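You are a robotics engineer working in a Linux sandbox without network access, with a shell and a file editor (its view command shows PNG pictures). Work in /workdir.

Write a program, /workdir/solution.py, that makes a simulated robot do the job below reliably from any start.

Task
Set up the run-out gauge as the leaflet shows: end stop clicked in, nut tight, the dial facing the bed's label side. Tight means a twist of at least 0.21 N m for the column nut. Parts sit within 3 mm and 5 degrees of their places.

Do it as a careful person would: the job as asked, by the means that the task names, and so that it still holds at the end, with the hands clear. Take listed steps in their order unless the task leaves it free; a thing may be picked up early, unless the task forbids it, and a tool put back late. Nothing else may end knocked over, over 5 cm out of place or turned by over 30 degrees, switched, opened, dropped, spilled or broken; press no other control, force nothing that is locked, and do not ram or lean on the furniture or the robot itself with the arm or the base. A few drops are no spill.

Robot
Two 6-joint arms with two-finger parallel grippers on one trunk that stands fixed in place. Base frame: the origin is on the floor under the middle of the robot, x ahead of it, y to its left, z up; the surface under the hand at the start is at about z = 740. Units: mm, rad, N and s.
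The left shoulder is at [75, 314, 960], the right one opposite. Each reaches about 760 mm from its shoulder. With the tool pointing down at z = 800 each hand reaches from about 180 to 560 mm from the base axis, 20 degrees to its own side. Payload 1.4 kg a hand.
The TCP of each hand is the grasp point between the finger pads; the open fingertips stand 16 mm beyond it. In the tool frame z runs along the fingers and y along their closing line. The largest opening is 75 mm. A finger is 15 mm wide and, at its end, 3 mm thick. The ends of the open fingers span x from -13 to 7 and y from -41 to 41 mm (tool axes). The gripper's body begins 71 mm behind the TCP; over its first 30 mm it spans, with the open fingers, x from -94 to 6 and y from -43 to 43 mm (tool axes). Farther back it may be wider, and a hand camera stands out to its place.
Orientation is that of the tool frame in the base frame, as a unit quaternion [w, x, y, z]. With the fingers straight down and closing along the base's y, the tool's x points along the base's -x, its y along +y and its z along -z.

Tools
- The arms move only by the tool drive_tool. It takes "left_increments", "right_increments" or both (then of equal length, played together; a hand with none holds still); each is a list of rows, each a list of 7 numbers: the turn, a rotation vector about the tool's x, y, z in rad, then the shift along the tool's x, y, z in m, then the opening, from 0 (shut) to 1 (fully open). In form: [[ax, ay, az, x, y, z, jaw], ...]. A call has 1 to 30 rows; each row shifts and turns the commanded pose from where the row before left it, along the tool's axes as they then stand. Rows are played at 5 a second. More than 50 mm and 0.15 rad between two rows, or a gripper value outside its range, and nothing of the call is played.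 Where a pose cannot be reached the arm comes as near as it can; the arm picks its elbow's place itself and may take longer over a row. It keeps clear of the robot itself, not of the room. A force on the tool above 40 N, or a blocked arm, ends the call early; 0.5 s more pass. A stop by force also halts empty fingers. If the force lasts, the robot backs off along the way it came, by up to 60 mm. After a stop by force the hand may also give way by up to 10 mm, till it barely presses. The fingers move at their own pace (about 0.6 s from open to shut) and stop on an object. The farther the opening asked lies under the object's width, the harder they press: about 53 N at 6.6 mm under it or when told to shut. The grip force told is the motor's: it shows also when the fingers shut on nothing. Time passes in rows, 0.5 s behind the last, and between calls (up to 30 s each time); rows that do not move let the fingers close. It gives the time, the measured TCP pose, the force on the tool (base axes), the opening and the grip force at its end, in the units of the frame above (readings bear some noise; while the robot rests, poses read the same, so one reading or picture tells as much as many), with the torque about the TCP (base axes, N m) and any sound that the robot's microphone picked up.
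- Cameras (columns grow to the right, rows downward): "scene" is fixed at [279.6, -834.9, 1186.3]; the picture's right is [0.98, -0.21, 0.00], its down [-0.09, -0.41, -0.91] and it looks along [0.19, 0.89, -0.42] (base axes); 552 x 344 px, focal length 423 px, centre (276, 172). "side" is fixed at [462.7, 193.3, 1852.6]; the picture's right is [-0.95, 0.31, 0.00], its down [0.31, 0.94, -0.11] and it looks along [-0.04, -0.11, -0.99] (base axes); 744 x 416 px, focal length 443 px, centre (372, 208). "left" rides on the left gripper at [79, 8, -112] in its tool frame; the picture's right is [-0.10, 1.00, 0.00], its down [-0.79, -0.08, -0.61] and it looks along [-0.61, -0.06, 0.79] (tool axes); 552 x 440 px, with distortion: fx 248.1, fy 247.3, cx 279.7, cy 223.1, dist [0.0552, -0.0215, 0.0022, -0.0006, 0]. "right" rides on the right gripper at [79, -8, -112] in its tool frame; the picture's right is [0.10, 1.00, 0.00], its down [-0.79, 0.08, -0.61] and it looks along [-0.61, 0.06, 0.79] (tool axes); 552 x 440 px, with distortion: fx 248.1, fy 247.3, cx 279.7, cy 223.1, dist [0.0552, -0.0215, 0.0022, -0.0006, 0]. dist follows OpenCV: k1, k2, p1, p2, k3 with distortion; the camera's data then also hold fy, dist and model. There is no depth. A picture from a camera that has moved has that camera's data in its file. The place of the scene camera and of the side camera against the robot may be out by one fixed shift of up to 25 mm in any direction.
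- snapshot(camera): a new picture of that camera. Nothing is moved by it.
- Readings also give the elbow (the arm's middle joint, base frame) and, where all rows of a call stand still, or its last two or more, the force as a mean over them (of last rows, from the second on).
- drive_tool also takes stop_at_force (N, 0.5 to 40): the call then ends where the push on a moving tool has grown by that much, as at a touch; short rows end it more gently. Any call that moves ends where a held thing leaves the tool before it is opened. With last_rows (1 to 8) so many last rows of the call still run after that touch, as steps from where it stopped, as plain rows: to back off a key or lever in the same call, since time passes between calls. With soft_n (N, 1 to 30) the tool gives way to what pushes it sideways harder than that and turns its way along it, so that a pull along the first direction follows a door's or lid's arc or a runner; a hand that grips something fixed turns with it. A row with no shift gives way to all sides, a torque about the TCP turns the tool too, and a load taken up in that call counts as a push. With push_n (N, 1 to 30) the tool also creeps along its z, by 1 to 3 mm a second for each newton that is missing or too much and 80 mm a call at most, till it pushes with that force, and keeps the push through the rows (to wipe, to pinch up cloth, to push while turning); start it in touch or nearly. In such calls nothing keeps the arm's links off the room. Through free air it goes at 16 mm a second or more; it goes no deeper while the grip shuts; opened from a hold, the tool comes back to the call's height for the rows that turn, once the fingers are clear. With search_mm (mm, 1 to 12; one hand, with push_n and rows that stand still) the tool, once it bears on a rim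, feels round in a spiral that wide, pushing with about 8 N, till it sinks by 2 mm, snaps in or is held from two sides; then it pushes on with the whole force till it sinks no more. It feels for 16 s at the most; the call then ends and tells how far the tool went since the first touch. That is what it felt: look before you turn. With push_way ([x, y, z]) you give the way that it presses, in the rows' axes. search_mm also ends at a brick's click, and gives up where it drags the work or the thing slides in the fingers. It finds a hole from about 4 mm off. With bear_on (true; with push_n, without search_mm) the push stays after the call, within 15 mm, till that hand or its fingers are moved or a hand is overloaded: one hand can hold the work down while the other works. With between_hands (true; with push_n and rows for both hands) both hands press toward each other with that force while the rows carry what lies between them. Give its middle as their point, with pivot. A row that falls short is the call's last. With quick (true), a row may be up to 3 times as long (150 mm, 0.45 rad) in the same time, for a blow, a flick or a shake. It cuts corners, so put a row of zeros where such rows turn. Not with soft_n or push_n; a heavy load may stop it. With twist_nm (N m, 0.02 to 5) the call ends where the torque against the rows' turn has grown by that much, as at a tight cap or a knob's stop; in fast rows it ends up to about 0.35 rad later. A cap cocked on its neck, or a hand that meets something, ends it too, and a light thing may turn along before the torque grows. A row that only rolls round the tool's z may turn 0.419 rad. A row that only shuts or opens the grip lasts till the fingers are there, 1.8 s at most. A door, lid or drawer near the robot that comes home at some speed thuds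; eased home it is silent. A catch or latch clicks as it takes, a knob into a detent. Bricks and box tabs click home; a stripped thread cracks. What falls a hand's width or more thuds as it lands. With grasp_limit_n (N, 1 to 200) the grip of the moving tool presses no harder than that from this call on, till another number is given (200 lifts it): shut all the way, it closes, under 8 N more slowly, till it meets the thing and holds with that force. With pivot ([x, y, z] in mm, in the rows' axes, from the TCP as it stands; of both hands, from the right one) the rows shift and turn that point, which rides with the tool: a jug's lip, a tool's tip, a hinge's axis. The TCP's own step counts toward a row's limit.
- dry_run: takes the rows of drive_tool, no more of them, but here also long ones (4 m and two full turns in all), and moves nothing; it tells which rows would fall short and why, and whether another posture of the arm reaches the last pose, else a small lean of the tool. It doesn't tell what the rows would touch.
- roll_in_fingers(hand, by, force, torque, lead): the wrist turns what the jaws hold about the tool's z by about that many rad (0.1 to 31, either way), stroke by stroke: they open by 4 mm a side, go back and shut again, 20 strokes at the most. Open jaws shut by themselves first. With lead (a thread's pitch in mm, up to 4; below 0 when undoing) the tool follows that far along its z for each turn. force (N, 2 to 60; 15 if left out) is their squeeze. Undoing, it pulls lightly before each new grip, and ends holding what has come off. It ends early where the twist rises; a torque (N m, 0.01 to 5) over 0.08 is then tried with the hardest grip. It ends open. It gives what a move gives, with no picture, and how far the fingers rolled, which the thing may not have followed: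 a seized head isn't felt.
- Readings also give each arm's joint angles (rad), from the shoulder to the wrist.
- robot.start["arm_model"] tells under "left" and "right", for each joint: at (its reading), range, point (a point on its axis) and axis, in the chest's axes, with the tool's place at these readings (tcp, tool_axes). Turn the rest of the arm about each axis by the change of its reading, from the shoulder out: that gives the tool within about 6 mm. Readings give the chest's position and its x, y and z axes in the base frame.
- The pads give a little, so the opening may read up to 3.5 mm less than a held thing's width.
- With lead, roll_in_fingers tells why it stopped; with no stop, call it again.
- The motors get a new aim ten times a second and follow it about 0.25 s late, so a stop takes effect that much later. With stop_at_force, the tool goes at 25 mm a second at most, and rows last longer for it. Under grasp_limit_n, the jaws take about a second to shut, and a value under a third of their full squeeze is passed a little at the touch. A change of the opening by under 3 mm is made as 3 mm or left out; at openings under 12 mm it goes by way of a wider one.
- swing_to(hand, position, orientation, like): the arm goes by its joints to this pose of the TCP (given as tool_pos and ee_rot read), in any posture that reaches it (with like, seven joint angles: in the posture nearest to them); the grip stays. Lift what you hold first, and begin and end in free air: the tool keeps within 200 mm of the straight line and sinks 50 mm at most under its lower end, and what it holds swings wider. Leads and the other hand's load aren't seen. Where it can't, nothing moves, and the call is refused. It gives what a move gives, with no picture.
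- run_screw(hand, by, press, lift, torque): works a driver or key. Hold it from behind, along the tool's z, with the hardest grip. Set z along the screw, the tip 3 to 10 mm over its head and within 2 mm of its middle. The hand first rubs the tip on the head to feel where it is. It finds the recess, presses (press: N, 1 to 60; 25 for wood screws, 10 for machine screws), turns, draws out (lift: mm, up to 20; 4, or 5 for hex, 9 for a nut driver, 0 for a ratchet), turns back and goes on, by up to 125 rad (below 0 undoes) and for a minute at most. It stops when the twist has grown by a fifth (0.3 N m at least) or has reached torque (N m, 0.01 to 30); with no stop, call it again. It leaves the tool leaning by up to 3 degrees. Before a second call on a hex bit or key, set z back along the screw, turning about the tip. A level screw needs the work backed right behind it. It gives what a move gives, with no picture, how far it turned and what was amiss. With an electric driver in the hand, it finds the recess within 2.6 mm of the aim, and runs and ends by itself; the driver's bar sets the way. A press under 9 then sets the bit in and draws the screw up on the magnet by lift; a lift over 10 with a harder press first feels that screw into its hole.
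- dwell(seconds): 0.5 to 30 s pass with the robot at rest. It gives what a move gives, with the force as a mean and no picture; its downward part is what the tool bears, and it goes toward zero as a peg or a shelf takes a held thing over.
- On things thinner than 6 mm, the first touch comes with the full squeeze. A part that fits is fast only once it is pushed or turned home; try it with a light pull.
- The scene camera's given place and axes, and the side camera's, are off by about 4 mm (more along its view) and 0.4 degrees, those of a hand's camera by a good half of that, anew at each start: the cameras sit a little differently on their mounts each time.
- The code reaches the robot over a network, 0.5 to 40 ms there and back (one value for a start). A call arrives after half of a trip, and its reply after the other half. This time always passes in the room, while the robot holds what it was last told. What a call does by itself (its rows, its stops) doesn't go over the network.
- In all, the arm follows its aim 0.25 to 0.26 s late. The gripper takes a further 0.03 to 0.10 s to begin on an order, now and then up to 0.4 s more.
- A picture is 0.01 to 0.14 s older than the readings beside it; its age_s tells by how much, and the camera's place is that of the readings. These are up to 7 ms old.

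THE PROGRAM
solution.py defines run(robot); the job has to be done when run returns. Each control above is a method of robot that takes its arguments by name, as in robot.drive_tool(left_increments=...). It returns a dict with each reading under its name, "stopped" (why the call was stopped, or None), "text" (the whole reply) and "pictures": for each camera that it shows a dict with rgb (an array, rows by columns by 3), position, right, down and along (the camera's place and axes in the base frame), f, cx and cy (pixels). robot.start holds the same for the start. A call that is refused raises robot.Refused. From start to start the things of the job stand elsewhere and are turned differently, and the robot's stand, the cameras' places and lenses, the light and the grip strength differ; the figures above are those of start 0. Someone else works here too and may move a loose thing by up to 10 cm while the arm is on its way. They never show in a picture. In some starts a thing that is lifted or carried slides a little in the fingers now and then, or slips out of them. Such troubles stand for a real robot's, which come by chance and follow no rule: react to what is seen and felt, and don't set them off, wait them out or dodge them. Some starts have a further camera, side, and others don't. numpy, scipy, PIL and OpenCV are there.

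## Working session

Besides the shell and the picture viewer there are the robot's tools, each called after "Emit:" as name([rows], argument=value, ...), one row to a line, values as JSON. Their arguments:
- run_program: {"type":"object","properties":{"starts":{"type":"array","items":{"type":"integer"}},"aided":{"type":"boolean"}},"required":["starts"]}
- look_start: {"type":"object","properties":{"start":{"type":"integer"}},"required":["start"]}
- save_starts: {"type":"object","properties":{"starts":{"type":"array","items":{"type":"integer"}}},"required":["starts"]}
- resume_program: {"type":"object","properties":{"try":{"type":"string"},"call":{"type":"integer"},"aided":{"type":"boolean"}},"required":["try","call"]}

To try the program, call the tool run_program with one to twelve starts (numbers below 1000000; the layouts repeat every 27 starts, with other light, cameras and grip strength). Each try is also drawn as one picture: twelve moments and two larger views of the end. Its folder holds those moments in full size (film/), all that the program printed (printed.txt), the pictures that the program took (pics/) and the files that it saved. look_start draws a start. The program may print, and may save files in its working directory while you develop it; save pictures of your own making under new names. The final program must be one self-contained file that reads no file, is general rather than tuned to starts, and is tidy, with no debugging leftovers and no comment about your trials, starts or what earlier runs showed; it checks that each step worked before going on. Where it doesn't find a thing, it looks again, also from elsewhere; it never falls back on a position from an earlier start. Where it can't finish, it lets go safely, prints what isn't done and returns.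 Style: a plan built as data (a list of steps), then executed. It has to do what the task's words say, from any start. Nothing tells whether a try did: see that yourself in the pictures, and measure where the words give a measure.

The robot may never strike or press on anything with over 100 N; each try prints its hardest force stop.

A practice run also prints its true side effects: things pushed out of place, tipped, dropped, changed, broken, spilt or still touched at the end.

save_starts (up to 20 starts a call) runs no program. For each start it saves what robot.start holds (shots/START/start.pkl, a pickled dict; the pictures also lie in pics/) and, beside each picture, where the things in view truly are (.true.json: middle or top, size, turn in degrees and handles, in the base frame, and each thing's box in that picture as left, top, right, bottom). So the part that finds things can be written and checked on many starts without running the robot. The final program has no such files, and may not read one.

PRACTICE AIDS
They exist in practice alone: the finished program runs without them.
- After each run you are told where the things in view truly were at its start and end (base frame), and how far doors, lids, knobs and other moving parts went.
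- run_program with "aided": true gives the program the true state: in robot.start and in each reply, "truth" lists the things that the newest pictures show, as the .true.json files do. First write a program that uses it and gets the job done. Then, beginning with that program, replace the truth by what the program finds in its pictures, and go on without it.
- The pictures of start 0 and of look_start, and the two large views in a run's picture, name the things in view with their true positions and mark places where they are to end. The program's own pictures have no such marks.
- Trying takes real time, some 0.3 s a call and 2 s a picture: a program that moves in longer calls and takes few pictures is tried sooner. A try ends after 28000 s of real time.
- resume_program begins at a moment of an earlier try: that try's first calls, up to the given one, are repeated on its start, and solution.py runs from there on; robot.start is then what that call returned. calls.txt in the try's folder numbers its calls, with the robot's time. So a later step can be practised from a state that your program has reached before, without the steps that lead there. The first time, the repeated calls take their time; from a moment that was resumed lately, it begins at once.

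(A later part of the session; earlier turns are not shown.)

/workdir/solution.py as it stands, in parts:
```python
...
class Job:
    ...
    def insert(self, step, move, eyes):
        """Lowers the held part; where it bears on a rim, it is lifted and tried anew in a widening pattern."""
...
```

Emit:
run_program(starts=[300,301,302,303,304,305,306,307,308,309,310,311])

```text
start 300: the program ran to its end; ended at 925 s after 643 calls; force stops 0; side effects: none; picture: runs/039_start300/film.png
truly, at the start (base frame, mm): gauge bed middle [443.0, 79.0, 763.0], turned -81.0 degrees; roller stand middle [481.0, 448.0, 760.0], turned -8.0 degrees; roller stand middle [293.0, 236.0, 760.0], turned -113.0 degrees; steel roller middle [412.0, 282.0, 775.0], turned -81.0 degrees; steel roller middle [458.0, 290.0, 775.0], turned -81.0 degrees; steel roller middle [503.0, 297.0, 775.0], turned -81.0 degrees; steel roller middle [548.0, 305.0, 775.0], turned -81.0 degrees; square column middle [546.0, -205.0, 808.0], turned -70.0 degrees; test bar middle [306.0, 61.0, 764.0], turned -85.0 degrees; dial arm middle [354.0, -113.0, 747.0], turned -175.0 degrees; small dial indicator middle [416.0, -209.0, 749.0], turned -116.0 degrees; brass end stop middle [525.0, -146.0, 805.0], turned -70.0 degrees; column nut middle [300.0, -125.0, 747.0], turned 82.0 degrees; nylon roller holder middle [480.0, 293.0, 760.0], turned -81.0 degrees; nylon bar rest middle [306.0, 61.0, 753.0], turned -85.0 degrees; long spacer middle [407.0, -509.0, 751.0], turned -85.0 degrees
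truly, at the end (base frame, mm): gauge bed middle [443.0, 79.0, 763.0], turned -81.0 degrees; roller stand middle [433.0, 2.0, 778.0], turned -81.0 degrees; roller stand middle [410.0, 150.0, 778.0], turned -81.0 degrees; steel roller middle [426.0, 153.0, 793.0], turned -81.0 degrees; steel roller middle [393.0, 147.0, 793.0], turned -81.0 degrees; steel roller middle [450.0, 5.0, 793.0], turned -81.0 degrees; steel roller middle [417.0, 0.0, 793.0], turned -81.0 degrees; square column middle [478.0, 85.0, 812.0], turned -81.0 degrees; test bar middle [421.0, 76.0, 805.0], turned -81.0 degrees; dial arm middle [449.0, 80.0, 841.0], turned -81.0 degrees; small dial indicator middle [420.0, 76.0, 860.0], turned -82.0 degrees; brass end stop middle [401.0, 203.0, 781.0], turned -17.0 degrees; column nut middle [477.0, 85.0, 855.0], turned 97.0 degrees; long spacer middle [407.0, -509.0, 751.0], turned -85.0 degrees; long spacer middle [413.0, -579.0, 751.0], turned -85.0 degrees; short spacer middle [475.0, -483.0, 746.0], turned -85.0 degrees
fit the dial arm: the dial arm has slipped out of the fingers; trying again
The gauge is set up.

start 301: the program ran to its end; ended at 1000 s after 718 calls; force stops 0; side effects: none; picture: runs/039_start301/film.png
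truly, at the start (base frame, mm): gauge bed middle [553.0, 86.0, 763.0], turned -72.0 degrees; roller stand middle [365.0, 334.0, 760.0], turned -77.0 degrees; roller stand middle [379.0, 433.0, 760.0], turned 5.0 degrees; steel roller middle [495.0, 329.0, 775.0], turned -57.0 degrees; steel roller middle [534.0, 355.0, 775.0], turned -57.0 degrees; steel roller middle [572.0, 380.0, 775.0], turned -57.0 degrees; steel roller middle [611.0, 405.0, 775.0], turned -57.0 degrees; square column middle [696.0, -190.0, 808.0], turned -73.0 degrees; test bar middle [383.0, 175.0, 764.0], turned -88.0 degrees; dial arm middle [413.0, -101.0, 747.0], turned -58.0 degrees; small dial indicator middle [631.0, -327.0, 749.0], turned -89.0 degrees; brass end stop middle [678.0, -131.0, 805.0], turned -73.0 degrees; column nut middle [442.0, -199.0, 747.0], turned -163.0 degrees; nylon bar rest middle [383.0, 175.0, 753.0], turned -88.0 degrees; nylon roller holder middle [553.0, 367.0, 760.0], turned -57.0 degrees; long spacer middle [521.0, -473.0, 751.0], turned -84.0 degrees
truly, at the end (base frame, mm): gauge bed middle [553.0, 86.0, 763.0], turned -72.0 degrees; roller stand middle [509.0, 151.0, 778.0], turned -72.0 degrees; roller stand middle [556.0, 8.0, 778.0], turned -72.0 degrees; steel roller middle [525.0, 156.0, 793.0], turned -72.0 degrees; steel roller middle [493.0, 145.0, 793.0], turned -72.0 degrees; steel roller middle [572.0, 13.0, 793.0], turned -72.0 degrees; steel roller middle [540.0, 3.0, 793.0], turned -72.0 degrees; square column middle [587.0, 97.0, 812.0], turned -72.0 degrees; test bar middle [532.0, 80.0, 805.0], turned -72.0 degrees; dial arm middle [559.0, 88.0, 841.0], turned -72.0 degrees; small dial indicator middle [531.0, 79.0, 860.0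], turned -71.0 degrees; brass end stop middle [492.0, 201.0, 781.0], turned -42.0 degrees; column nut middle [586.0, 97.0, 855.0], turned 178.0 degrees; nylon bar rest middle [383.0, 175.0, 753.0], turned -88.0 degrees; long spacer middle [521.0, -473.0, 751.0], turned -84.0 degrees; nylon roller holder middle [552.0, 367.0, 760.0], turned -57.0 degrees
fit the test bar: the test bar does not sit in its place; trying again
The gauge is set up.

start 302: the program ran to its end; ended at 993 s after 682 calls; force stops 0; side effects: none; picture: runs/039_start302/film.png
truly, at the start (base frame, mm): gauge bed middle [531.0, 152.0, 763.0], turned 79.0 degrees; roller stand middle [313.0, 351.0, 760.0], turned -97.0 degrees; roller stand middle [450.0, 513.0, 760.0], turned 19.0 degrees; steel roller middle [423.0, 396.0, 775.0], turned -85.0 degrees; steel roller middle [469.0, 400.0, 775.0], turned -85.0 degrees; steel roller middle [514.0, 403.0, 775.0], turned -85.0 degrees; steel roller middle [560.0, 407.0, 775.0], turned -85.0 degrees; square column middle [487.0, -151.0, 808.0], turned -113.0 degrees; test bar middle [350.0, 162.0, 764.0], turned -74.0 degrees; dial arm middle [624.0, -321.0, 747.0], turned -148.0 degrees; small dial indicator middle [344.0, -226.0, 749.0], turned -70.0 degrees; brass end stop middle [511.0, -94.0, 805.0], turned -113.0 degrees; column nut middle [350.0, 1.0, 747.0], turned 90.0 degrees; nylon bar rest middle [350.0, 162.0, 753.0], turned -74.0 degrees; nylon roller holder middle [491.0, 402.0, 760.0], turned -85.0 degrees; nylon gauge holder middle [487.0, -151.0, 761.0], turned -113.0 degrees
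truly, at the end (base frame, mm): gauge bed middle [531.0, 152.0, 763.0], turned 79.0 degrees; roller stand middle [539.0, 74.0, 778.0], turned -101.0 degrees; roller stand middle [567.0, 222.0, 778.0], turned -101.0 degrees; steel roller middle [522.0, 77.0, 793.0], turned -101.0 degrees; steel roller middle [556.0, 71.0, 793.0], turned -101.0 degrees; steel roller middle [550.0, 225.0, 793.0], turned -101.0 degrees; steel roller middle [583.0, 219.0, 793.0], turned -101.0 degrees; square column middle [497.0, 158.0, 812.0], turned -101.0 degrees; test bar middle [553.0, 147.0, 804.0], turned 79.0 degrees; dial arm middle [526.0, 153.0, 841.0], turned 79.0 degrees; small dial indicator middle [554.0, 147.0, 860.0], turned 79.0 degrees; brass end stop middle [529.0, 22.0, 781.0], turned -129.0 degrees; column nut middle [497.0, 158.0, 855.0], turned 93.0 degrees; long spacer middle [413.0, -428.0, 751.0], turned -85.0 degrees; long spacer middle [419.0, -498.0, 751.0], turned -85.0 degrees; short spacer middle [482.0, -402.0, 746.0], turned -85.0 degrees
The gauge is set up.

start 303: the program ran to its end; ended at 982 s after 709 calls; force stops 0; side effects: none; picture: runs/039_start303/film.png
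truly, at the start (base frame, mm): gauge bed middle [458.0, -13.0, 763.0], turned -96.0 degrees; roller stand middle [499.0, 334.0, 760.0], turned 59.0 degrees; roller stand middle [414.0, 320.0, 760.0], turned 97.0 degrees; steel roller middle [406.0, 232.0, 775.0], turned -105.0 degrees; steel roller middle [451.0, 220.0, 775.0], turned -105.0 degrees; steel roller middle [495.0, 208.0, 775.0], turned -105.0 degrees; steel roller middle [540.0, 196.0, 775.0], turned -105.0 degrees; square column middle [557.0, -309.0, 808.0], turned -93.0 degrees; test bar middle [335.0, 40.0, 764.0], turned -90.0 degrees; dial arm middle [475.0, -269.0, 747.0], turned 162.0 degrees; small dial indicator middle [605.0, -150.0, 749.0], turned 90.0 degrees; brass end stop middle [560.0, -247.0, 805.0], turned -93.0 degrees; column nut middle [673.0, -337.0, 747.0], turned 20.0 degrees; nylon bar rest middle [335.0, 40.0, 753.0], turned -90.0 degrees; nylon gauge holder middle [557.0, -309.0, 761.0], turned -93.0 degrees; nylon roller holder middle [473.0, 214.0, 760.0], turned -105.0 degrees
truly, at the end (base frame, mm): gauge bed middle [458.0, -13.0, 763.0], turned -96.0 degrees; roller stand middle [429.0, -86.0, 778.0], turned 84.0 degrees; roller stand middle [444.0, 64.0, 778.0], turned 84.0 degrees; steel roller middle [460.0, 62.0, 793.0], turned -96.0 degrees; steel roller middle [427.0, 65.0, 793.0], turned -96.0 degrees; steel roller middle [446.0, -87.0, 793.0], turned -96.0 degrees; steel roller middle [412.0, -84.0, 793.0], turned -96.0 degrees; square column middle [493.0, -17.0, 812.0], turned -96.0 degrees; test bar middle [436.0, -13.0, 804.0], turned -96.0 degrees; dial arm middle [464.0, -13.0, 841.0], turned -97.0 degrees; small dial indicator middle [435.0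, -9.0, 860.0], turned -95.0 degrees; brass end stop middle [449.0, 117.0, 781.0], turned -37.0 degrees; column nut middle [492.0, -16.0, 855.0], turned -4.0 degrees; long spacer middle [364.0, -585.0, 751.0], turned -93.0 degrees; short spacer middle [434.0, -568.0, 746.0], turned -93.0 degrees; long spacer middle [360.0, -655.0, 751.0], turned -93.0 degrees
fit the fourth roller: the roller has slipped out of the fingers; trying again
The gauge is set up.

start 304: the program ran to its end; ended at 900 s after 654 calls; force stops 0; side effects: none; picture: runs/039_start304/film.png
truly, at the start (base frame, mm): gauge bed middle [504.0, -32.0, 763.0], turned -100.0 degrees; roller stand middle [422.0, 200.0, 760.0], turned 173.0 degrees; roller stand middle [418.0, 276.0, 760.0], turned -54.0 degrees; steel roller middle [523.0, 242.0, 775.0], turned -59.0 degrees; steel roller middle [563.0, 265.0, 775.0], turned -59.0 degrees; steel roller middle [602.0, 289.0, 775.0], turned -59.0 degrees; steel roller middle [642.0, 312.0, 775.0], turned -59.0 degrees; square column middle [620.0, -281.0, 808.0], turned -73.0 degrees; test bar middle [352.0, -23.0, 764.0], turned -98.0 degrees; dial arm middle [430.0, -248.0, 747.0], turned -92.0 degrees; small dial indicator middle [448.0, -350.0, 749.0], turned 152.0 degrees; brass end stop middle [603.0, -222.0, 805.0], turned -73.0 degrees; column nut middle [314.0, -294.0, 747.0], turned 163.0 degrees; nylon bar rest middle [352.0, -23.0, 753.0], turned -98.0 degrees; nylon gauge holder middle [620.0, -281.0, 761.0], turned -73.0 degrees; nylon roller holder middle [582.0, 277.0, 760.0], turned -59.0 degrees
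truly, at the end (base frame, mm): gauge bed middle [504.0, -32.0, 763.0], turned -100.0 degrees; roller stand middle [470.0, -102.0, 778.0], turned -100.0 degrees; roller stand middle [495.0, 46.0, 778.0], turned -100.0 degrees; steel roller middle [512.0, 43.0, 793.0], turned -100.0 degrees; steel roller middle [479.0, 48.0, 793.0], turned -100.0 degrees; steel roller middle [487.0, -105.0, 793.0], turned -100.0 degrees; steel roller middle [454.0, -99.0, 793.0], turned -100.0 degrees; square column middle [539.0, -38.0, 812.0], turned -100.0 degrees; test bar middle [483.0, -27.0, 804.0], turned -100.0 degrees; dial arm middle [510.0, -32.0, 841.0], turned -100.0 degrees; small dial indicator middle [481.0, -27.0, 860.0], turned -100.0 degrees; brass end stop middle [504.0, 98.0, 781.0], turned -25.0 degrees; column nut middle [538.0, -37.0, 855.0], turned 82.0 degrees; long spacer middle [376.0, -536.0, 751.0], turned -97.0 degrees; long spacer middle [368.0, -606.0, 751.0], turned -97.0 degrees; short spacer middle [448.0, -525.0, 746.0], turned -97.0 degrees
The gauge is set up.

start 305: the program ran to its end; ended at 963 s after 693 calls; force stops 0; side effects: none; picture: runs/039_start305/film.png
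truly, at the start (base frame, mm): gauge bed middle [494.0, 68.0, 763.0], turned -78.0 degrees; roller stand middle [370.0, 426.0, 760.0], turned 21.0 degrees; roller stand middle [553.0, 383.0, 760.0], turned -20.0 degrees; steel roller middle [405.0, 286.0, 775.0], turned -94.0 degrees; steel roller middle [451.0, 283.0, 775.0], turned -94.0 degrees; steel roller middle [497.0, 280.0, 775.0], turned -94.0 degrees; steel roller middle [543.0, 277.0, 775.0], turned -94.0 degrees; square column middle [651.0, -253.0, 808.0], turned -93.0 degrees; test bar middle [339.0, -43.0, 764.0], turned -78.0 degrees; dial arm middle [413.0, -288.0, 747.0], turned -173.0 degrees; small dial indicator middle [541.0, -182.0, 749.0], turned -76.0 degrees; brass end stop middle [655.0, -191.0, 805.0], turned -93.0 degrees; column nut middle [586.0, -363.0, 747.0], turned -84.0 degrees; long spacer middle [438.0, -533.0, 751.0], turned -87.0 degrees; long spacer middle [441.0, -603.0, 751.0], turned -87.0 degrees; short spacer middle [507.0, -510.0, 746.0], turned -87.0 degrees
truly, at the end (base frame, mm): gauge bed middle [494.0, 68.0, 763.0], turned -78.0 degrees; roller stand middle [456.0, 137.0, 778.0], turned 102.0 degrees; roller stand middle [489.0, -10.0, 778.0], turned -78.0 degrees; steel roller middle [473.0, 140.0, 793.0], turned -78.0 degrees; steel roller middle [440.0, 133.0, 793.0], turned -78.0 degrees; steel roller middle [505.0, -7.0, 793.0], turned -78.0 degrees; steel roller middle [472.0, -13.0, 793.0], turned -78.0 degrees; square column middle [528.0, 76.0, 812.0], turned -78.0 degrees; test bar middle [472.0, 64.0, 804.0], turned -78.0 degrees; dial arm middle [500.0, 70.0, 841.0], turned -78.0 degrees; small dial indicator middle [471.0, 63.0, 860.0],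 turned -78.0 degrees; brass end stop middle [445.0, 189.0, 781.0], turned -32.0 degrees; column nut middle [528.0, 76.0, 855.0], turned -64.0 degrees; long spacer middle [438.0, -533.0, 751.0], turned -87.0 degrees; nylon roller holder middle [474.0, 282.0, 760.0], turned -93.0 degrees; long spacer middle [441.0, -603.0, 751.0], turned -87.0 degrees
fit the test bar: the test bar does not sit in its place; trying again
The gauge is set up.

start 306: the program ran to its end; ended at 1009 s after 691 calls; force stops 0; side effects: none; picture: runs/039_start306/film.png
truly, at the start (base frame, mm): gauge bed middle [552.0, 40.0, 763.0], turned -94.0 degrees; roller stand middle [433.0, 434.0, 760.0], turned 142.0 degrees; roller stand middle [436.0, 189.0, 760.0], turned 156.0 degrees; steel roller middle [483.0, 300.0, 775.0], turned -102.0 degrees; steel roller middle [528.0, 290.0, 775.0], turned -102.0 degrees; steel roller middle [574.0, 281.0, 775.0], turned -102.0 degrees; steel roller middle [619.0, 271.0, 775.0], turned -102.0 degrees; square column middle [565.0, -299.0, 808.0], turned -106.0 degrees; test bar middle [412.0, 23.0, 764.0], turned -110.0 degrees; dial arm middle [434.0, -162.0, 747.0], turned -33.0 degrees; small dial indicator middle [682.0, -179.0, 749.0], turned -7.0 degrees; brass end stop middle [582.0, -239.0, 805.0], turned -106.0 degrees; column nut middle [334.0, -333.0, 747.0], turned 41.0 degrees; nylon bar rest middle [412.0, 23.0, 753.0], turned -110.0 degrees; nylon gauge holder middle [565.0, -299.0, 761.0], turned -106.0 degrees; nylon roller holder middle [551.0, 286.0, 760.0], turned -102.0 degrees
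truly, at the end (base frame, mm): gauge bed middle [552.0, 40.0, 763.0], turned -94.0 degrees; roller stand middle [535.0, 116.0, 778.0], turned 86.0 degrees; roller stand middle [526.0, -34.0, 778.0], turned 86.0 degrees; steel roller middle [552.0, 116.0, 793.0], turned -94.0 degrees; steel roller middle [518.0, 117.0, 793.0], turned -94.0 degrees; steel roller middle [542.0, -35.0, 793.0], turned -94.0 degrees; steel roller middle [509.0, -33.0, 793.0], turned -94.0 degrees; square column middle [588.0, 38.0, 812.0], turned -95.0 degrees; test bar middle [530.0, 42.0, 804.0], turned -94.0 degrees; dial arm middle [559.0, 40.0, 841.0], turned -95.0 degrees; small dial indicator middle [530.0, 43.0, 860.0], turned -94.0 degrees; brass end stop middle [538.0, 170.0, 781.0], turned -37.0 degrees; column nut middle [588.0, 38.0, 855.0], turned 116.0 degrees; long spacer middle [373.0, -537.0, 751.0], turned -96.0 degrees; long spacer middle [366.0, -607.0, 751.0], turned -96.0 degrees; short spacer middle [445.0, -525.0, 746.0], turned -96.0 degrees
The gauge is set up.

start 307: the program ran to its end; ended at 954 s after 678 calls; force stops 0; side effects: none; picture: runs/039_start307/film.png
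truly, at the start (base frame, mm): gauge bed middle [471.0, 3.0, 763.0], turned -83.0 degrees; roller stand middle [343.0, 291.0, 760.0], turned -88.0 degrees; roller stand middle [413.0, 413.0, 760.0], turned 122.0 degrees; steel roller middle [428.0, 255.0, 775.0], turned -113.0 degrees; steel roller middle [471.0, 237.0, 775.0], turned -113.0 degrees; steel roller middle [513.0, 219.0, 775.0], turned -113.0 degrees; steel roller middle [556.0, 201.0, 775.0], turned -113.0 degrees; square column middle [510.0, -325.0, 808.0], turned -92.0 degrees; test bar middle [312.0, -52.0, 764.0], turned -92.0 degrees; dial arm middle [608.0, -181.0, 747.0], turned -172.0 degrees; small dial indicator middle [327.0, -328.0, 749.0], turned -97.0 degrees; brass end stop middle [513.0, -263.0, 805.0], turned -92.0 degrees; column nut middle [437.0, -248.0, 747.0], turned 75.0 degrees; long spacer middle [307.0, -546.0, 751.0], turned -96.0 degrees; short spacer middle [379.0, -533.0, 746.0], turned -96.0 degrees; long spacer middle [300.0, -615.0, 751.0], turned -96.0 degrees
truly, at the end (base frame, mm): gauge bed middle [471.0, 3.0, 763.0], turned -83.0 degrees; roller stand middle [441.0, 75.0, 778.0], turned -83.0 degrees; roller stand middle [458.0, -74.0, 778.0], turned 97.0 degrees; steel roller middle [457.0, 77.0, 793.0], turned -83.0 degrees; steel roller middle [424.0, 73.0, 793.0], turned -83.0 degrees; steel roller middle [475.0, -72.0, 793.0], turned -83.0 degrees; steel roller middle [441.0, -76.0, 793.0], turned -83.0 degrees; square column middle [506.0, 7.0, 812.0], turned -83.0 degrees; test bar middle [449.0, 1.0, 805.0], turned -83.0 degrees; dial arm middle [477.0, 4.0, 841.0], turned -84.0 degrees; small dial indicator middle [448.0, 1.0, 860.0], turned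 -83.0 degrees; brass end stop middle [434.0, 128.0, 781.0], turned -24.0 degrees; column nut middle [506.0, 7.0, 855.0], turned 82.0 degrees; long spacer middle [307.0, -546.0, 751.0], turned -96.0 degrees; short spacer middle [379.0, -533.0, 746.0], turned -96.0 degrees; long spacer middle [300.0, -615.0, 751.0], turned -96.0 degrees
The gauge is set up.

start 308: the program ran to its end; ended at 943 s after 650 calls; force stops 0; side effects: none; picture: runs/039_start308/film.png
truly, at the start (base frame, mm): gauge bed middle [452.0, 56.0, 763.0], turned -94.0 degrees; roller stand middle [355.0, 271.0, 760.0], turned -82.0 degrees; roller stand middle [376.0, 364.0, 760.0], turned 12.0 degrees; steel roller middle [491.0, 281.0, 775.0], turned -87.0 degrees; steel roller middle [537.0, 284.0, 775.0], turned -87.0 degrees; steel roller middle [583.0, 286.0, 775.0], turned -87.0 degrees; steel roller middle [629.0, 289.0, 775.0], turned -87.0 degrees; square column middle [473.0, -209.0, 808.0], turned -101.0 degrees; test bar middle [302.0, -23.0, 764.0], turned -121.0 degrees; dial arm middle [420.0, -348.0, 747.0], turned -118.0 degrees; small dial indicator middle [598.0, -36.0, 749.0], turned -95.0 degrees; brass end stop middle [485.0, -148.0, 805.0], turned -101.0 degrees; column nut middle [652.0, -247.0, 747.0], turned -120.0 degrees; nylon bar rest middle [303.0, -23.0, 753.0], turned -121.0 degrees; nylon gauge holder middle [473.0, -209.0, 761.0], turned -101.0 degrees; short spacer middle [383.0, -459.0, 746.0], turned -95.0 degrees
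truly, at the end (base frame, mm): gauge bed middle [452.0, 56.0, 763.0], turned -94.0 degrees; roller stand middle [435.0, 132.0, 778.0], turned -94.0 degrees; roller stand middle [425.0, -17.0, 778.0], turned -94.0 degrees; steel roller middle [451.0, 131.0, 793.0], turned -94.0 degrees; steel roller middle [418.0, 134.0, 793.0], turned -94.0 degrees; steel roller middle [442.0, -18.0, 793.0], turned -94.0 degrees; steel roller middle [408.0, -16.0, 793.0], turned -94.0 degrees; square column middle [487.0, 54.0, 812.0], turned -94.0 degrees; test bar middle [430.0, 58.0, 804.0], turned -94.0 degrees; dial arm middle [458.0, 56.0, 841.0], turned -94.0 degrees; small dial indicator middle [428.0, 58.0, 860.0], turned -93.0 degrees; brass end stop middle [438.0, 186.0, 781.0], turned -50.0 degrees; column nut middle [486.0, 54.0, 855.0], turned -124.0 degrees; long spacer middle [312.0, -473.0, 751.0], turned -95.0 degrees; long spacer middle [306.0, -542.0, 751.0], turned -95.0 degrees; short spacer middle [383.0, -459.0, 746.0], turned -95.0 degrees
fit the nut: the column nut has slipped out of the fingers; trying again
The gauge is set up.

start 309: the program ran to its end; ended at 992 s after 697 calls; force stops 0; side effects: none; picture: runs/039_start309/film.png
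truly, at the start (base frame, mm): gauge bed middle [552.0, 131.0, 763.0], turned -76.0 degrees; roller stand middle [363.0, 337.0, 760.0], turned -25.0 degrees; roller stand middle [391.0, 448.0, 760.0], turned 135.0 degrees; steel roller middle [449.0, 348.0, 775.0], turned -83.0 degrees; steel roller middle [495.0, 354.0, 775.0], turned -83.0 degrees; steel roller middle [540.0, 360.0, 775.0], turned -83.0 degrees; steel roller middle [586.0, 365.0, 775.0], turned -83.0 degrees; square column middle [606.0, -167.0, 808.0], turned -63.0 degrees; test bar middle [416.0, 82.0, 764.0], turned -77.0 degrees; dial arm middle [394.0, -253.0, 747.0], turned -174.0 degrees; small dial indicator middle [433.0, -100.0, 749.0], turned -75.0 degrees; brass end stop middle [578.0, -111.0, 805.0], turned -63.0 degrees; column nut middle [473.0, -311.0, 747.0], turned -78.0 degrees; long spacer middle [455.0, -459.0, 751.0], turned -84.0 degrees; long spacer middle [463.0, -528.0, 751.0], turned -84.0 degrees; short spacer middle [523.0, -431.0, 746.0], turned -84.0 degrees
truly, at the end (base frame, mm): gauge bed middle [552.0, 131.0, 763.0], turned -76.0 degrees; roller stand middle [513.0, 199.0, 778.0], turned -77.0 degrees; roller stand middle [548.0, 53.0, 778.0], turned 103.0 degrees; steel roller middle [530.0, 203.0, 793.0], turned -77.0 degrees; steel roller middle [497.0, 195.0, 793.0], turned -77.0 degrees; steel roller middle [565.0, 58.0, 793.0], turned -77.0 degrees; steel roller middle [532.0, 50.0, 793.0], turned -77.0 degrees; square column middle [587.0, 140.0, 812.0], turned -78.0 degrees; test bar middle [531.0, 127.0, 804.0], turned -76.0 degrees; dial arm middle [559.0, 134.0, 841.0], turned -78.0 degrees; small dial indicator middle [531.0, 128.0, 861.0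], turned -77.0 degrees; brass end stop middle [501.0, 251.0, 781.0], turned -75.0 degrees; column nut middle [587.0, 140.0, 855.0], turned -114.0 degrees; long spacer middle [455.0, -459.0, 751.0], turned -84.0 degrees; long spacer middle [463.0, -528.0, 751.0], turned -84.0 degrees; nylon roller holder middle [515.0, 356.0, 760.0], turned -82.0 degrees
The gauge is set up.

start 310: the program ran to its end; ended at 920 s after 658 calls; force stops 0; side effects: none; picture: runs/039_start310/film.png
truly, at the start (base frame, mm): gauge bed middle [482.0, 115.0, 763.0], turned -85.0 degrees; roller stand middle [303.0, 260.0, 760.0], turned -29.0 degrees; roller stand middle [259.0, 398.0, 760.0], turned 82.0 degrees; steel roller middle [400.0, 340.0, 775.0], turned -90.0 degrees; steel roller middle [446.0, 340.0, 775.0], turned -90.0 degrees; steel roller middle [492.0, 341.0, 775.0], turned -90.0 degrees; steel roller middle [538.0, 341.0, 775.0], turned -90.0 degrees; square column middle [442.0, -164.0, 808.0], turned -97.0 degrees; test bar middle [322.0, 86.0, 764.0], turned -94.0 degrees; dial arm middle [688.0, -244.0, 747.0], turned -144.0 degrees; small dial indicator middle [332.0, -192.0, 749.0], turned 158.0 degrees; brass end stop middle [449.0, -103.0, 805.0], turned -97.0 degrees; column nut middle [531.0, -179.0, 747.0], turned -105.0 degrees; nylon bar rest middle [322.0, 86.0, 753.0], turned -94.0 degrees; long spacer middle [433.0, -491.0, 751.0], turned -83.0 degrees; long spacer middle [441.0, -560.0, 751.0], turned -83.0 degrees
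truly, at the end (base frame, mm): gauge bed middle [482.0, 115.0, 763.0], turned -85.0 degrees; roller stand middle [467.0, 39.0, 778.0], turned -85.0 degrees; roller stand middle [454.0, 188.0, 778.0], turned 95.0 degrees; steel roller middle [470.0, 190.0, 793.0], turned -85.0 degrees; steel roller middle [437.0, 187.0, 793.0], turned -85.0 degrees; steel roller middle [483.0, 41.0, 793.0], turned -85.0 degrees; steel roller middle [450.0, 38.0, 793.0], turned -85.0 degrees; square column middle [517.0, 119.0, 812.0], turned -85.0 degrees; test bar middle [460.0, 114.0, 804.0], turned -85.0 degrees; dial arm middle [488.0, 117.0, 841.0], turned -86.0 degrees; small dial indicator middle [459.0, 115.0, 860.0], turned -85.0 degrees; brass end stop middle [449.0, 242.0, 781.0], turned -52.0 degrees; column nut middle [516.0, 119.0, 855.0], turned -114.0 degrees; long spacer middle [433.0, -491.0, 751.0], turned -83.0 degrees; nylon roller holder middle [469.0, 341.0, 760.0], turned -89.0 degrees; long spacer middle [441.0, -560.0, 751.0], turned -83.0 degrees
The gauge is set up.

start 311: the program ran to its end; ended at 942 s after 680 calls; force stops 0; side effects: none; picture: runs/039_start311/film.png
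truly, at the start (base frame, mm): gauge bed middle [535.0, -55.0, 763.0], turned -124.0 degrees; roller stand middle [580.0, 251.0, 760.0], turned -61.0 degrees; roller stand middle [353.0, 186.0, 760.0], turned 92.0 degrees; steel roller middle [481.0, 153.0, 775.0], turned -94.0 degrees; steel roller middle [527.0, 150.0, 775.0], turned -94.0 degrees; steel roller middle [573.0, 147.0, 775.0], turned -94.0 degrees; steel roller middle [619.0, 144.0, 775.0], turned -94.0 degrees; square column middle [621.0, -383.0, 808.0], turned -103.0 degrees; test bar middle [340.0, -119.0, 764.0], turned -86.0 degrees; dial arm middle [533.0, -310.0, 747.0], turned 19.0 degrees; small dial indicator middle [476.0, -414.0, 749.0], turned -111.0 degrees; brass end stop middle [634.0, -322.0, 805.0], turned -103.0 degrees; column nut middle [444.0, -244.0, 747.0], turned -89.0 degrees; nylon bar rest middle [340.0, -119.0, 753.0], turned -86.0 degrees; nylon gauge holder middle [621.0, -383.0, 761.0], turned -103.0 degrees; nylon roller holder middle [550.0, 148.0, 760.0], turned -94.0 degrees
truly, at the end (base frame, mm): gauge bed middle [535.0, -55.0, 763.0], turned -124.0 degrees; roller stand middle [476.0, -106.0, 778.0], turned -124.0 degrees; roller stand middle [558.0, 19.0, 778.0], turned 57.0 degrees; steel roller middle [572.0, 10.0, 793.0], turned -123.0 degrees; steel roller middle [544.0, 29.0, 793.0], turned -123.0 degrees; steel roller middle [489.0, -115.0, 793.0], turned -124.0 degrees; steel roller middle [461.0, -97.0, 793.0], turned -124.0 degrees; square column middle [565.0, -74.0, 812.0], turned -34.0 degrees; test bar middle [517.0, -42.0, 804.0], turned -124.0 degrees; dial arm middle [540.0, -58.0, 841.0], turned -124.0 degrees; small dial indicator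 middle [516.0, -42.0, 860.0], turned -122.0 degrees; brass end stop middle [588.0, 64.0, 781.0], turned -49.0 degrees; column nut middle [564.0, -74.0, 855.0], turned -114.0 degrees; long spacer middle [386.0, -642.0, 751.0], turned -92.0 degrees; nylon bar rest middle [339.0, -119.0, 753.0], turned -86.0 degrees; short spacer middle [457.0, -625.0, 746.0], turned -92.0 degrees
The gauge is set up.
```

```bash
cd /workdir; ls runs/039_start300 runs/039_start300/film; cat > /tmp/m039.py <<'EOF'
import numpy as np
# bed(x,y,turn), stands x2, rollers x4, column, bar, arm, dial, stop, nut
D={
300:((443,79,-81),[(433,2,778),(410,150,778),(426,153,793),(393,147,793),(450,5,793),(417,0,793),(478,85,812),(421,76,805),(449,80,841),(420,76,860),(401,203,781),(477,85,855)],-82),
301:((553,86,-72),[(509,151,778),(556,8,778),(525,156,793),(493,145,793),(572,13,793),(540,3,793),(587,97,812),(532,80,805),(559,88,841),(531,79,860),(492,201,781),(586,97,855)],-71),
302:((531,152,79),[(539,74,778),(567,222,778),(522,77,793),(556,71,793),(550,225,793),(583,219,793),(497,158,812),(553,147,804),(526,153,841),(554,147,860),(529,22,781),(497,158,855)],79),
303:((458,-13,-96),[(429,-86,778),(444,64,778),(460,62,793),(427,65,793),(446,-87,793),(412,-84,793),(493,-17,812),(436,-13,804),(464,-13,841),(435,-9,860),(449,117,781),(492,-16,855)],-95),
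304:((504,-32,-100),[(470,-102,778),(495,46,778),(512,43,793),(479,48,793),(487,-105,793),(454,-99,793),(539,-38,812),(483,-27,804),(510,-32,841),(481,-27,860),(504,98,781),(538,-37,855)],-100),
305:((494,68,-78),[(456,137,778),(489,-10,778),(473,140,793),(440,133,793),(505,-7,793),(472,-13,793),(528,76,812),(472,64,804),(500,70,841),(471,63,860),(445,189,781),(528,76,855)],-78),
306:((552,40,-94),[(535,116,778),(526,-34,778),(552,116,793),(518,117,793),(542,-35,793),(509,-33,793),(588,38,812),(530,42,804),(559,40,841),(530,43,860),(538,170,781),(588,38,855)],-94),
307:((471,3,-83),[(441,75,778),(458,-74,778),(457,77,793),(424,73,793),(475,-72,793),(441,-76,793),(506,7,812),(449,1,805),(477,4,841),(448,1,860),(434,128,781),(506,7,855)],-83),
308:((452,56,-94),[(435,132,778),(425,-17,778),(451,131,793),(418,134,793),(442,-18,793),(408,-16,793),(487,54,812),(430,58,804),(458,56,841),(428,58,860),(438,186,781),(486,54,855)],-93),
309:((552,131,-76),[(513,199,778),(548,53,778),(530,203,793),(497,195,793),(565,58,793),(532,50,793),(587,140,812),(531,127,804),(559,134,841),(531,128,861),(501,251,781),(587,140,855)],-77),
310:((482,115,-85),[(467,39,778),(454,188,778),(470,190,793),(437,187,793),(483,41,793),(450,38,793),(517,119,812),(460,114,804),(488,117,841),(459,115,860),(449,242,781),(516,119,855)],-85),
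311:((535,-55,-124),[(476,-106,778),(558,19,778),(572,10,793),(544,29,793),(489,-115,793),(461,-97,793),(565,-74,812),(517,-42,804),(540,-58,841),(516,-42,860),(588,64,781),(564,-74,855)],-122),
}
import sys; sys.path.insert(0,'/workdir')
import solution as S
B=S.BAR_Y
goals=[[(-75,B),(75,B)]]*2+[[(x,B+y) for x in(-75,75) for y in(-16.5,16.5)]]*4+[[(0,36)],[(-.5,B)],[(0,7)],[(0,B)],[(S.STOP_X,B)],[(0,36)]]
print('stand stand rol rol rol rol col bar arm dial stop nut')
for n,(b,ps,dt) in D.items():
    a=np.radians(b[2]);R=np.array([[np.cos(a),np.sin(a)],[-np.sin(a),np.cos(a)]])
    e=[min(np.linalg.norm(R@(np.array(p[:2])-b[:2])-g) for g in gs) for p,gs in zip(ps,goals)]
    print(n,np.round(e,1),'dial turn',dt-b[2])
EOF
python /tmp/m039.py
```

```text
runs/039_start300:
calls.txt
film
film.png
pics
printed.txt
solution.py

runs/039_start300/film:
00_0s.png
01_38s.png
02_81s.png
03_106s.png
04_156s.png
05_221s.png
06_306s.png
07_426s.png
08_596s.png
09_702s.png
10_826s.png
11_925s.png
stand stand rol rol rol rol col bar arm dial stop nut
300 [0.5 0.6 0.8 0.2 1.2 1.1 0.7 0.2 0.9 1.3 0.6 1.6] dial turn -1
301 [0.5 0.8 0.6 0.5 1.1 0.5 0.3 0.3 0.7 1.1 0.6 1.2] dial turn 1
302 [0.7 0.6 0.3 1.5 0.8 0.7 1.6 0.6 1.9 1.6 1.  1.6] dial turn 0
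303 [1.  0.1 0.4 0.8 1.3 0.5 0.8 2.8 1.2 2.  0.6 2. ] dial turn 1
304 [0.7 0.5 0.4 0.6 1.4 1.  0.5 0.9 1.5 1.8 0.7 1.9] dial turn 0
305 [0.9 0.9 0.2 0.8 0.9 0.4 1.3 0.4 1.  1.5 0.8 1.3] dial turn 0
306 [0.5 1.4 0.8 1.  0.9 1.1 0.5 0.1 0.5 1.5 1.1 0.5] dial turn 0
307 [1.  0.3 0.6 0.4 0.3 0.9 0.8 0.2 1.  1.3 0.5 0.8] dial turn 0
308 [0.5 0.3 0.8 1.  0.8 0.4 1.  0.1 1.1 2.1 1.1 2. ] dial turn 1
309 [0.7 0.8 1.6 0.7 1.1 1.3 0.3 1.  1.3 2.3 1.6 0.3] dial turn -1
310 [0.7 0.5 0.8 0.7 1.2 1.1 1.2 0.4 1.7 2.2 0.9 2.1] dial turn 0
311 [1.6 0.8 0.5 1.1 1.  1.4 1.1 0.3 1.2 1.  0.6 1.4] dial turn 2
```

View /workdir/runs/039_start311/film.png

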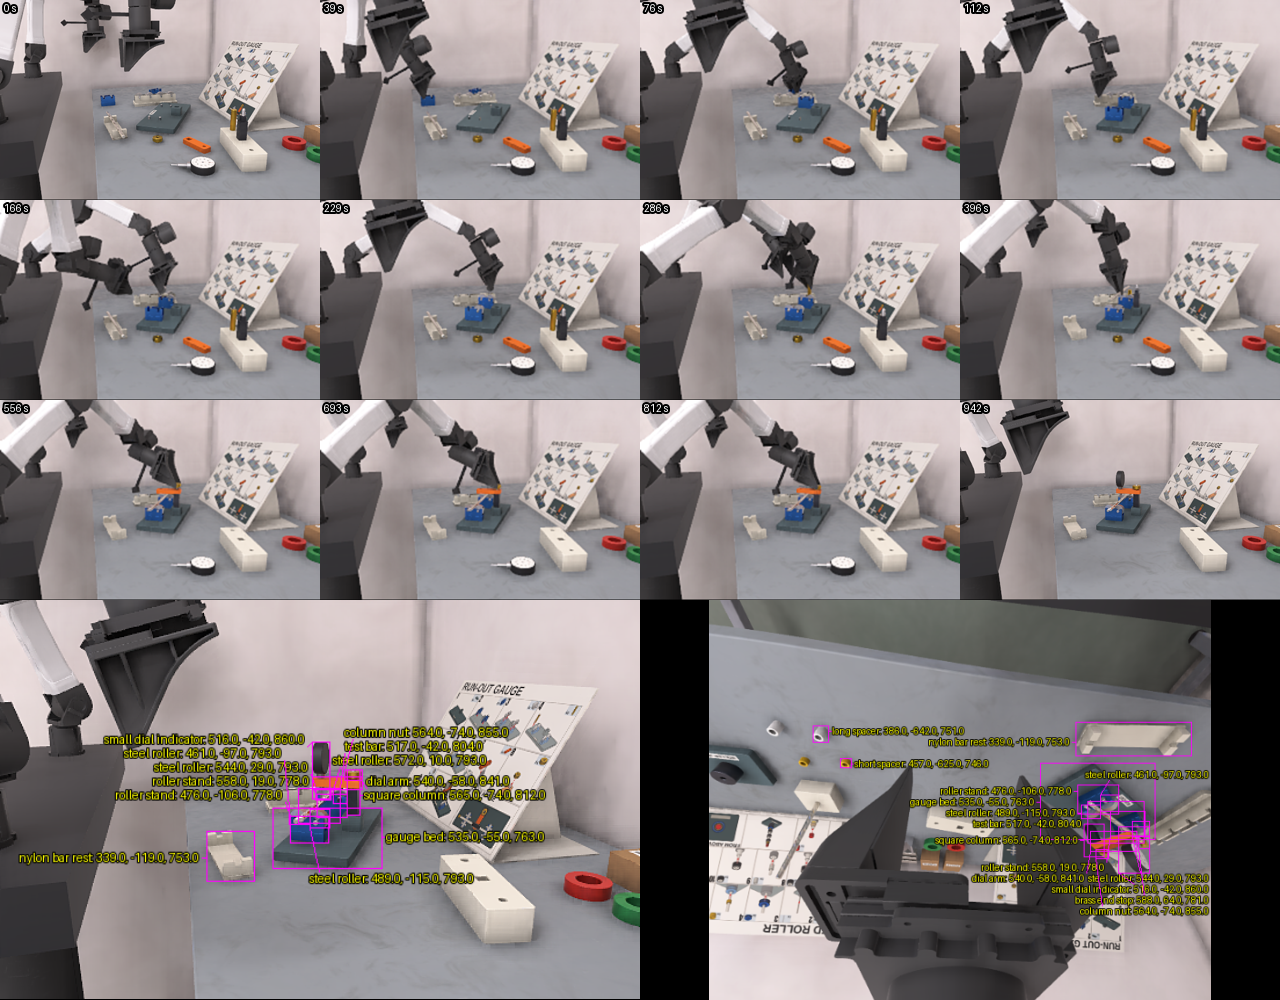

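```bash
cd /workdir && ls runs/039_start303/pics | wc -l; ls runs/039_start303/pics | tail -8; head -5 runs/039_start303/calls.txt | cut -c1-250; for r in runs/03[278]_*; do echo $r $(grep -A3 "slid \[" $r/notes.txt | grep -v miss | cut -c1-170 | grep "slid\|confirm" | tr '\n' '|'); done | cut -c1-330
```

```text
448
758_right.json
758_right.png
759_left.json
759_left.png
760_right.json
760_right.png
761_left.json
761_left.png
1 1.2 s drive_tool
2 2.6 s drive_tool
3 5.7 s drive_tool
4 7.2 s drive_tool
5 7.2 s snapshot
runs/032_start108 337 slid [-0.4 -0.4 2.7 -0.2 0.7 -0.5]| 342 confirm 0.08 0.23 [0.8 0.9] [0.1 0.1 -3.3 -0.0 -0.2 0.7]|
runs/032_start110 331 slid [-0.8 0.5 2.1 0.4 1.0 0.5]| 336 confirm 0.16 0.17 [0.9 0.8] [0.7 0.2 -1.9 0.2 0.0 -0.4]|
runs/032_start117 313 slid [-0.6 0.2 -1.8 0.2 -0.7 0.5]| 318 confirm 0.04 0.10 [0.8 0.8] [0.6 -0.0 -0.7 0.1 0.1 0.5]|
runs/032_start118 318 slid [-0.8 -0.3 -2.5 0.1 -0.4 -0.4]| 323 confirm 0.12 0.35 [0.9 0.8] [-0.2 0.1 -3.7 0.1 -0.3 -0.3]|
runs/032_start120 313 slid [-1.4 -0.2 2.5 0.3 0.5 -0.3]| 318 confirm 1.46 0.46 [0.9 1.0] [-2.5 -0.8 -1.8 -0.1 0.4 0.2]|
runs/032_start121 316 slid [-3.1 -0.9 0.3 0.2 1.1 -0.4]| 321 confirm 1.95 1.17 [0.9 0.9] [-3.6 -0.8 -0.4 -0.3 1.1 0.4]|
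runs/032_start122 332 slid [-1.2 0.6 0.0 0.9 1.8 0.4]| 337 confirm 0.27 1.80 [0.9 0.7] [0.6 0.1 0.3 0.3 -1.8 -0.6]|
runs/032_start123 304 slid [-1.7 -0.2 0.3 0.4 -1.7 0.2]| 309 confirm 3.01 0.44 [0.9 0.9] [-0.5 -0.3 3.0 0.1 -0.4 0.1]| 336 slid [-1.4 0.0 -2.0 0.3 -0.9 -0.5]| 341 confirm 0.07 0.21 [1.0 0.8] [0.3 0.1 -1.9 0.1 -0.2 -0.6]|
runs/032_start125 313 slid [0.4 0.1 1.4 0.3 1.3 0.6]| 318 confirm 0.30 0.14 [0.9 0.8] [-0.6 -0.0 -0.9 0.1 -0.1 -0.8]|
runs/032_start126 312 slid [-0.3 -0.6 3.4 -0.0 1.2 -0.3]| 316 confirm 0.26 0.75 [0.6] [-0.4 0.2 -2.0 0.1 -0.7 0.2]|
runs/037_start204 307 slid [0.3 0.4 -2.2 -0.0 -0.8 0.2]| 311 confirm 0.61 0.92 [0.9] [-0.8 0.0 0.4 0.2 -0.9 0.3]|
runs/037_start212 334 slid [-0.4 0.2 0.9 -0.1 0.5 0.1]| 339 confirm 1.62 0.16 [0.9 0.8] [0.5 -0.2 1.6 -0.1 0.1 -0.1]|
runs/037_start214 357 slid [-1.2 -0.5 2.7 0.3 0.9 -0.2]| 361 confirm 0.46 0.70 [0.9] [-0.9 -0.2 -1.3 0.2 -0.7 0.1]|
runs/037_start225 310 slid [-0.0 -0.8 3.4 0.1 0.7 -0.4]| 315 confirm 0.15 0.08 [0.8 0.7] [0.7 0.3 -0.5 -0.1 -0.0 0.2]|
runs/037_start226 305 slid [-0.7 -0.1 2.6 0.1 0.3 0.5]| 310 confirm 0.00 0.11 [1.0 0.8] [0.4 -0.0 -2.4 0.0 -0.1 -0.6]|
runs/037_start228 314 slid [-1.7 0.0 1.4 0.4 0.8 -0.3]| 319 confirm 1.50 0.55 [0.9 1.0] [-2.9 -0.8 -0.7 -0.2 0.5 0.2]|
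runs/037_start229 465 slid [-1.6 -0.1 2.5 0.0 0.9 -0.1]| 469 confirm 0.55 0.72 [0.8] [-1.1 -0.0 -1.3 0.2 -0.7 0.1]|
runs/037_start231 367 slid [-1.3 0.1 -2.3 0.2 -0.9 0.3]| 371 confirm 1.29 0.85 [0.9] [-2.5 -0.3 0.1 0.0 -0.8 0.4]|
runs/037_start233 315 slid [-1.5 0.2 1.4 0.2 1.2 0.1]| 319 confirm 0.83 1.10 [1.0] [-1.6 -0.4 -1.0 0.2 -1.1 -0.2]|
runs/037_start234
runs/037_start239 343 slid [-0.3 0.5 0.9 -0.1 0.7 -0.1]| 348 confirm 0.52 0.86 [0.9 0.5] [-1.0 -0.4 0.0 -0.0 -0.9 0.2]|
runs/037_start241 307 slid [-1.3 -0.7 -0.2 0.3 0.9 -0.3]| 311 confirm 0.60 0.68 [0.9] [-1.0 -0.4 0.3 0.2 -0.6 0.2]|
runs/038_start212 365 slid [0.0 -0.2 -0.1 -0.2 0.4 0.3]| 370 confirm 1.88 0.10 [0.9 0.8] [0.6 -0.3 1.9 -0.1 0.0 -0.2]|
runs/038_start229 316 slid [-0.8 -0.9 1.4 0.1 1.2 -0.1]| 320 confirm 0.16 0.90 [0.9] [-0.3 0.0 -0.9 0.2 -0.9 0.1]|
runs/038_start231 311 slid [-1.0 0.6 -3.3 0.1 -0.6 0.2]| 315 confirm 0.98 0.40 [0.9] [-1.9 -0.3 -0.7 0.1 -0.4 0.1]|
runs/038_start233 325 slid [-1.4 -0.0 2.0 0.2 0.8 0.0]| 330 confirm 0.05 0.02 [1.0 0.7] [0.2 -0.1 -2.1 0.0 0.0 -0.1]|
runs/038_start234 320 slid [-1.2 -1.4 3.0 -0.3 1.3 -0.6]| 324 confirm 0.77 1.29 [0.8] [-1.5 -0.1 -1.0 0.2 -1.3 0.5]|
runs/038_start239 362 slid [1.6 0.0 -7.7 -0.1 0.1 0.0]| 366 confirm 0.14 0.07 [0.9] [1.8 -0.3 -5.1 -0.1 0.0 -0.1]|
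runs/038_start243 322 slid [-0.4 0.5 0.8 -0.5 0.4 -0.2]| 327 confirm 2.32 0.21 [0.9 1.0] [0.6 -0.0 2.3 -0.1 -0.2 0.2]|
runs/038_start244 321 slid [-0.6 0.3 3.1 0.2 0.6 0.4]|
runs/038_start246 325 slid [-2.2 0.4 1.5 0.4 -1.8 0.8]| 329 confirm 1.95 1.26 [0.9] [-1.6 -0.2 1.8 0.2 -1.2 0.7]|
runs/038_start248 311 slid [1.4 -0.4 -0.7 -0.2 0.7 0.2]| 316 confirm 2.38 1.13 [0.9 0.7] [-0.5 0.3 2.4 0.4 1.1 -0.2]|
runs/038_start249 351 slid [-0.9 0.0 2.0 0.1 1.2 0.4]| 355 confirm 0.02 0.99 [1.0] [0.3 -0.0 -0.5 0.3 -1.0 -0.4]|
runs/038_start262 333 slid [-1.6 0.5 1.4 0.3 0.9 0.5]| 337 confirm 0.80 0.89 [0.9] [-1.6 -0.1 -1.2 0.1 -0.9 -0.6]|
```

```bash
cd /workdir && grep -n "BAR\b\|BAR_Y\|STOP_X\|STOP\b" src/b_shape.py src/e_plan.py | head -30; cat src/f_move.py
```

```text
src/b_shape.py:210:BED_TOP, SOCKET_TOP, STOP_X, BAR_Y = 18, 46, -128.5, -22
src/b_shape.py:228:        shape.rod(7.9, BED_TOP - 1, 27.5, x=x, y=BAR_Y + y, foot=False)
src/b_shape.py:229:    shape.mark(10.1, 10.1, BED_TOP - .4, 5.05, x=STOP_X, y=BAR_Y)
src/b_shape.py:325:STOP = Kind('end stop', Shape().rod(14.7, 0, 57.7).rod(9.6, -12, 1), ('brass',),
src/b_shape.py:332:BAR = Kind('test bar', Shape(2.5).rod(9, -120, 120), ('steel',),


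# --------------------------------------------------------------------------------------------- motion

def travel(cell, arm, tool):
    """Takes the hand through free air to a pose; the other hand makes room if it has to."""
    cell.attempt = arm, tool
    way = find_way(cell, arm, tool)
    if way is None and not cell.other(arm).held and park(cell, cell.other(arm)):
        way = find_way(cell, arm, tool)
    if way is None:
        way = find_way(cell, arm, tool, 7)
    if way is None:
        raise Trouble(f'no free way for the {arm.name} hand')
    follow_way(arm, way)


def joint_path(arm, way):
    return np.vstack([np.r_[joint_line(arm, a, b, 30), [b]] for a, b in zip(way, way[1:])])


def follow_way(arm, way):
    stopped = arm.follow(joint_path(arm, way))['stopped']
    if stopped:
        raise Trouble(f'the {arm.name} arm was stopped on its way: {stopped}')


def park(cell, arm):
    """Takes a hand to its resting place, if need be after the other one; True if it has moved."""
    other = cell.other(arm)
    for mover, room in ((arm, 18), (other, 18), (arm, 18), (arm, 7)):
        if apart(arm.pose, rest_pose(arm))[0] > 30 and not (mover is other and other.held):
            way = find_way(cell, mover, rest_pose(mover), room)
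            if way is not None:
                follow_way(mover, way)
                if mover is arm:
                    return True
    return False


def line(arm, tool, step=12, **options):
    """Moves the hand straight to a pose, by step mm a row."""
    distance, angle = apart(arm.pose, tool)
    return arm.follow(arm.solve(between(arm.pose, tool, int(max(distance, 260 * angle) / step) + 1)), **options)


def settle(arm, tool, within=1.2):
    """Repeats a move until the readings agree with the pose."""
    for _ in range(3):
        distance, angle = apart(arm.pose, tool)
        if max(distance, 60 * angle) < within:
            break
        line(arm, tool, 6)


def open_to(cell, arm, opening):
    """Changes the opening of an empty hand, once it is clear of what stands between or beside the fingers."""
    for up, back in ((0, 25), (25, 0), (20, 20)):
        room = [hand_clearance(cell, arm, arm.pose[None], round(w)) for w in np.linspace(arm.opening, opening, 5)]
        if np.min(room) < 5 and np.isfinite(arm.strain(tool := shift(z=up) @ arm.pose @ shift(z=-back), .02)):
            line(arm, tool, 8)
    arm.set_opening(opening)


def look_at(cell, arm, target, distance, liking, keep_off=()):
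    """Points an arm's camera at a target; False if there is no way to."""
    for tool in islice(viewpoints(cell, arm, target, distance, liking, keep_off), 8):
        way = find_way(cell, arm, tool)
        if way is not None and arm.may_follow(joint_path(arm, way)):
            follow_way(arm, way)
            return True
    return False


def from_above(sights):
    return 6 * (1 + sights[:, 2])


def approach(cell, arm, grip):
    """Takes the open hand to a place behind a grip, from which its camera sees the thing."""
    tools = np.array([shift(z=up) @ grip @ shift(z=-back) for up, back in ((10, 60), (25, 40), (0, 45), (0, 30))])
    for tool in tools[np.isfinite(arm.strain(tools))]:
        if way_clearance(cell, arm, arm.solve(tool[None]))[0] > 6:
            return travel(cell, arm, tool)
    travel(cell, arm, tools[-1])
```

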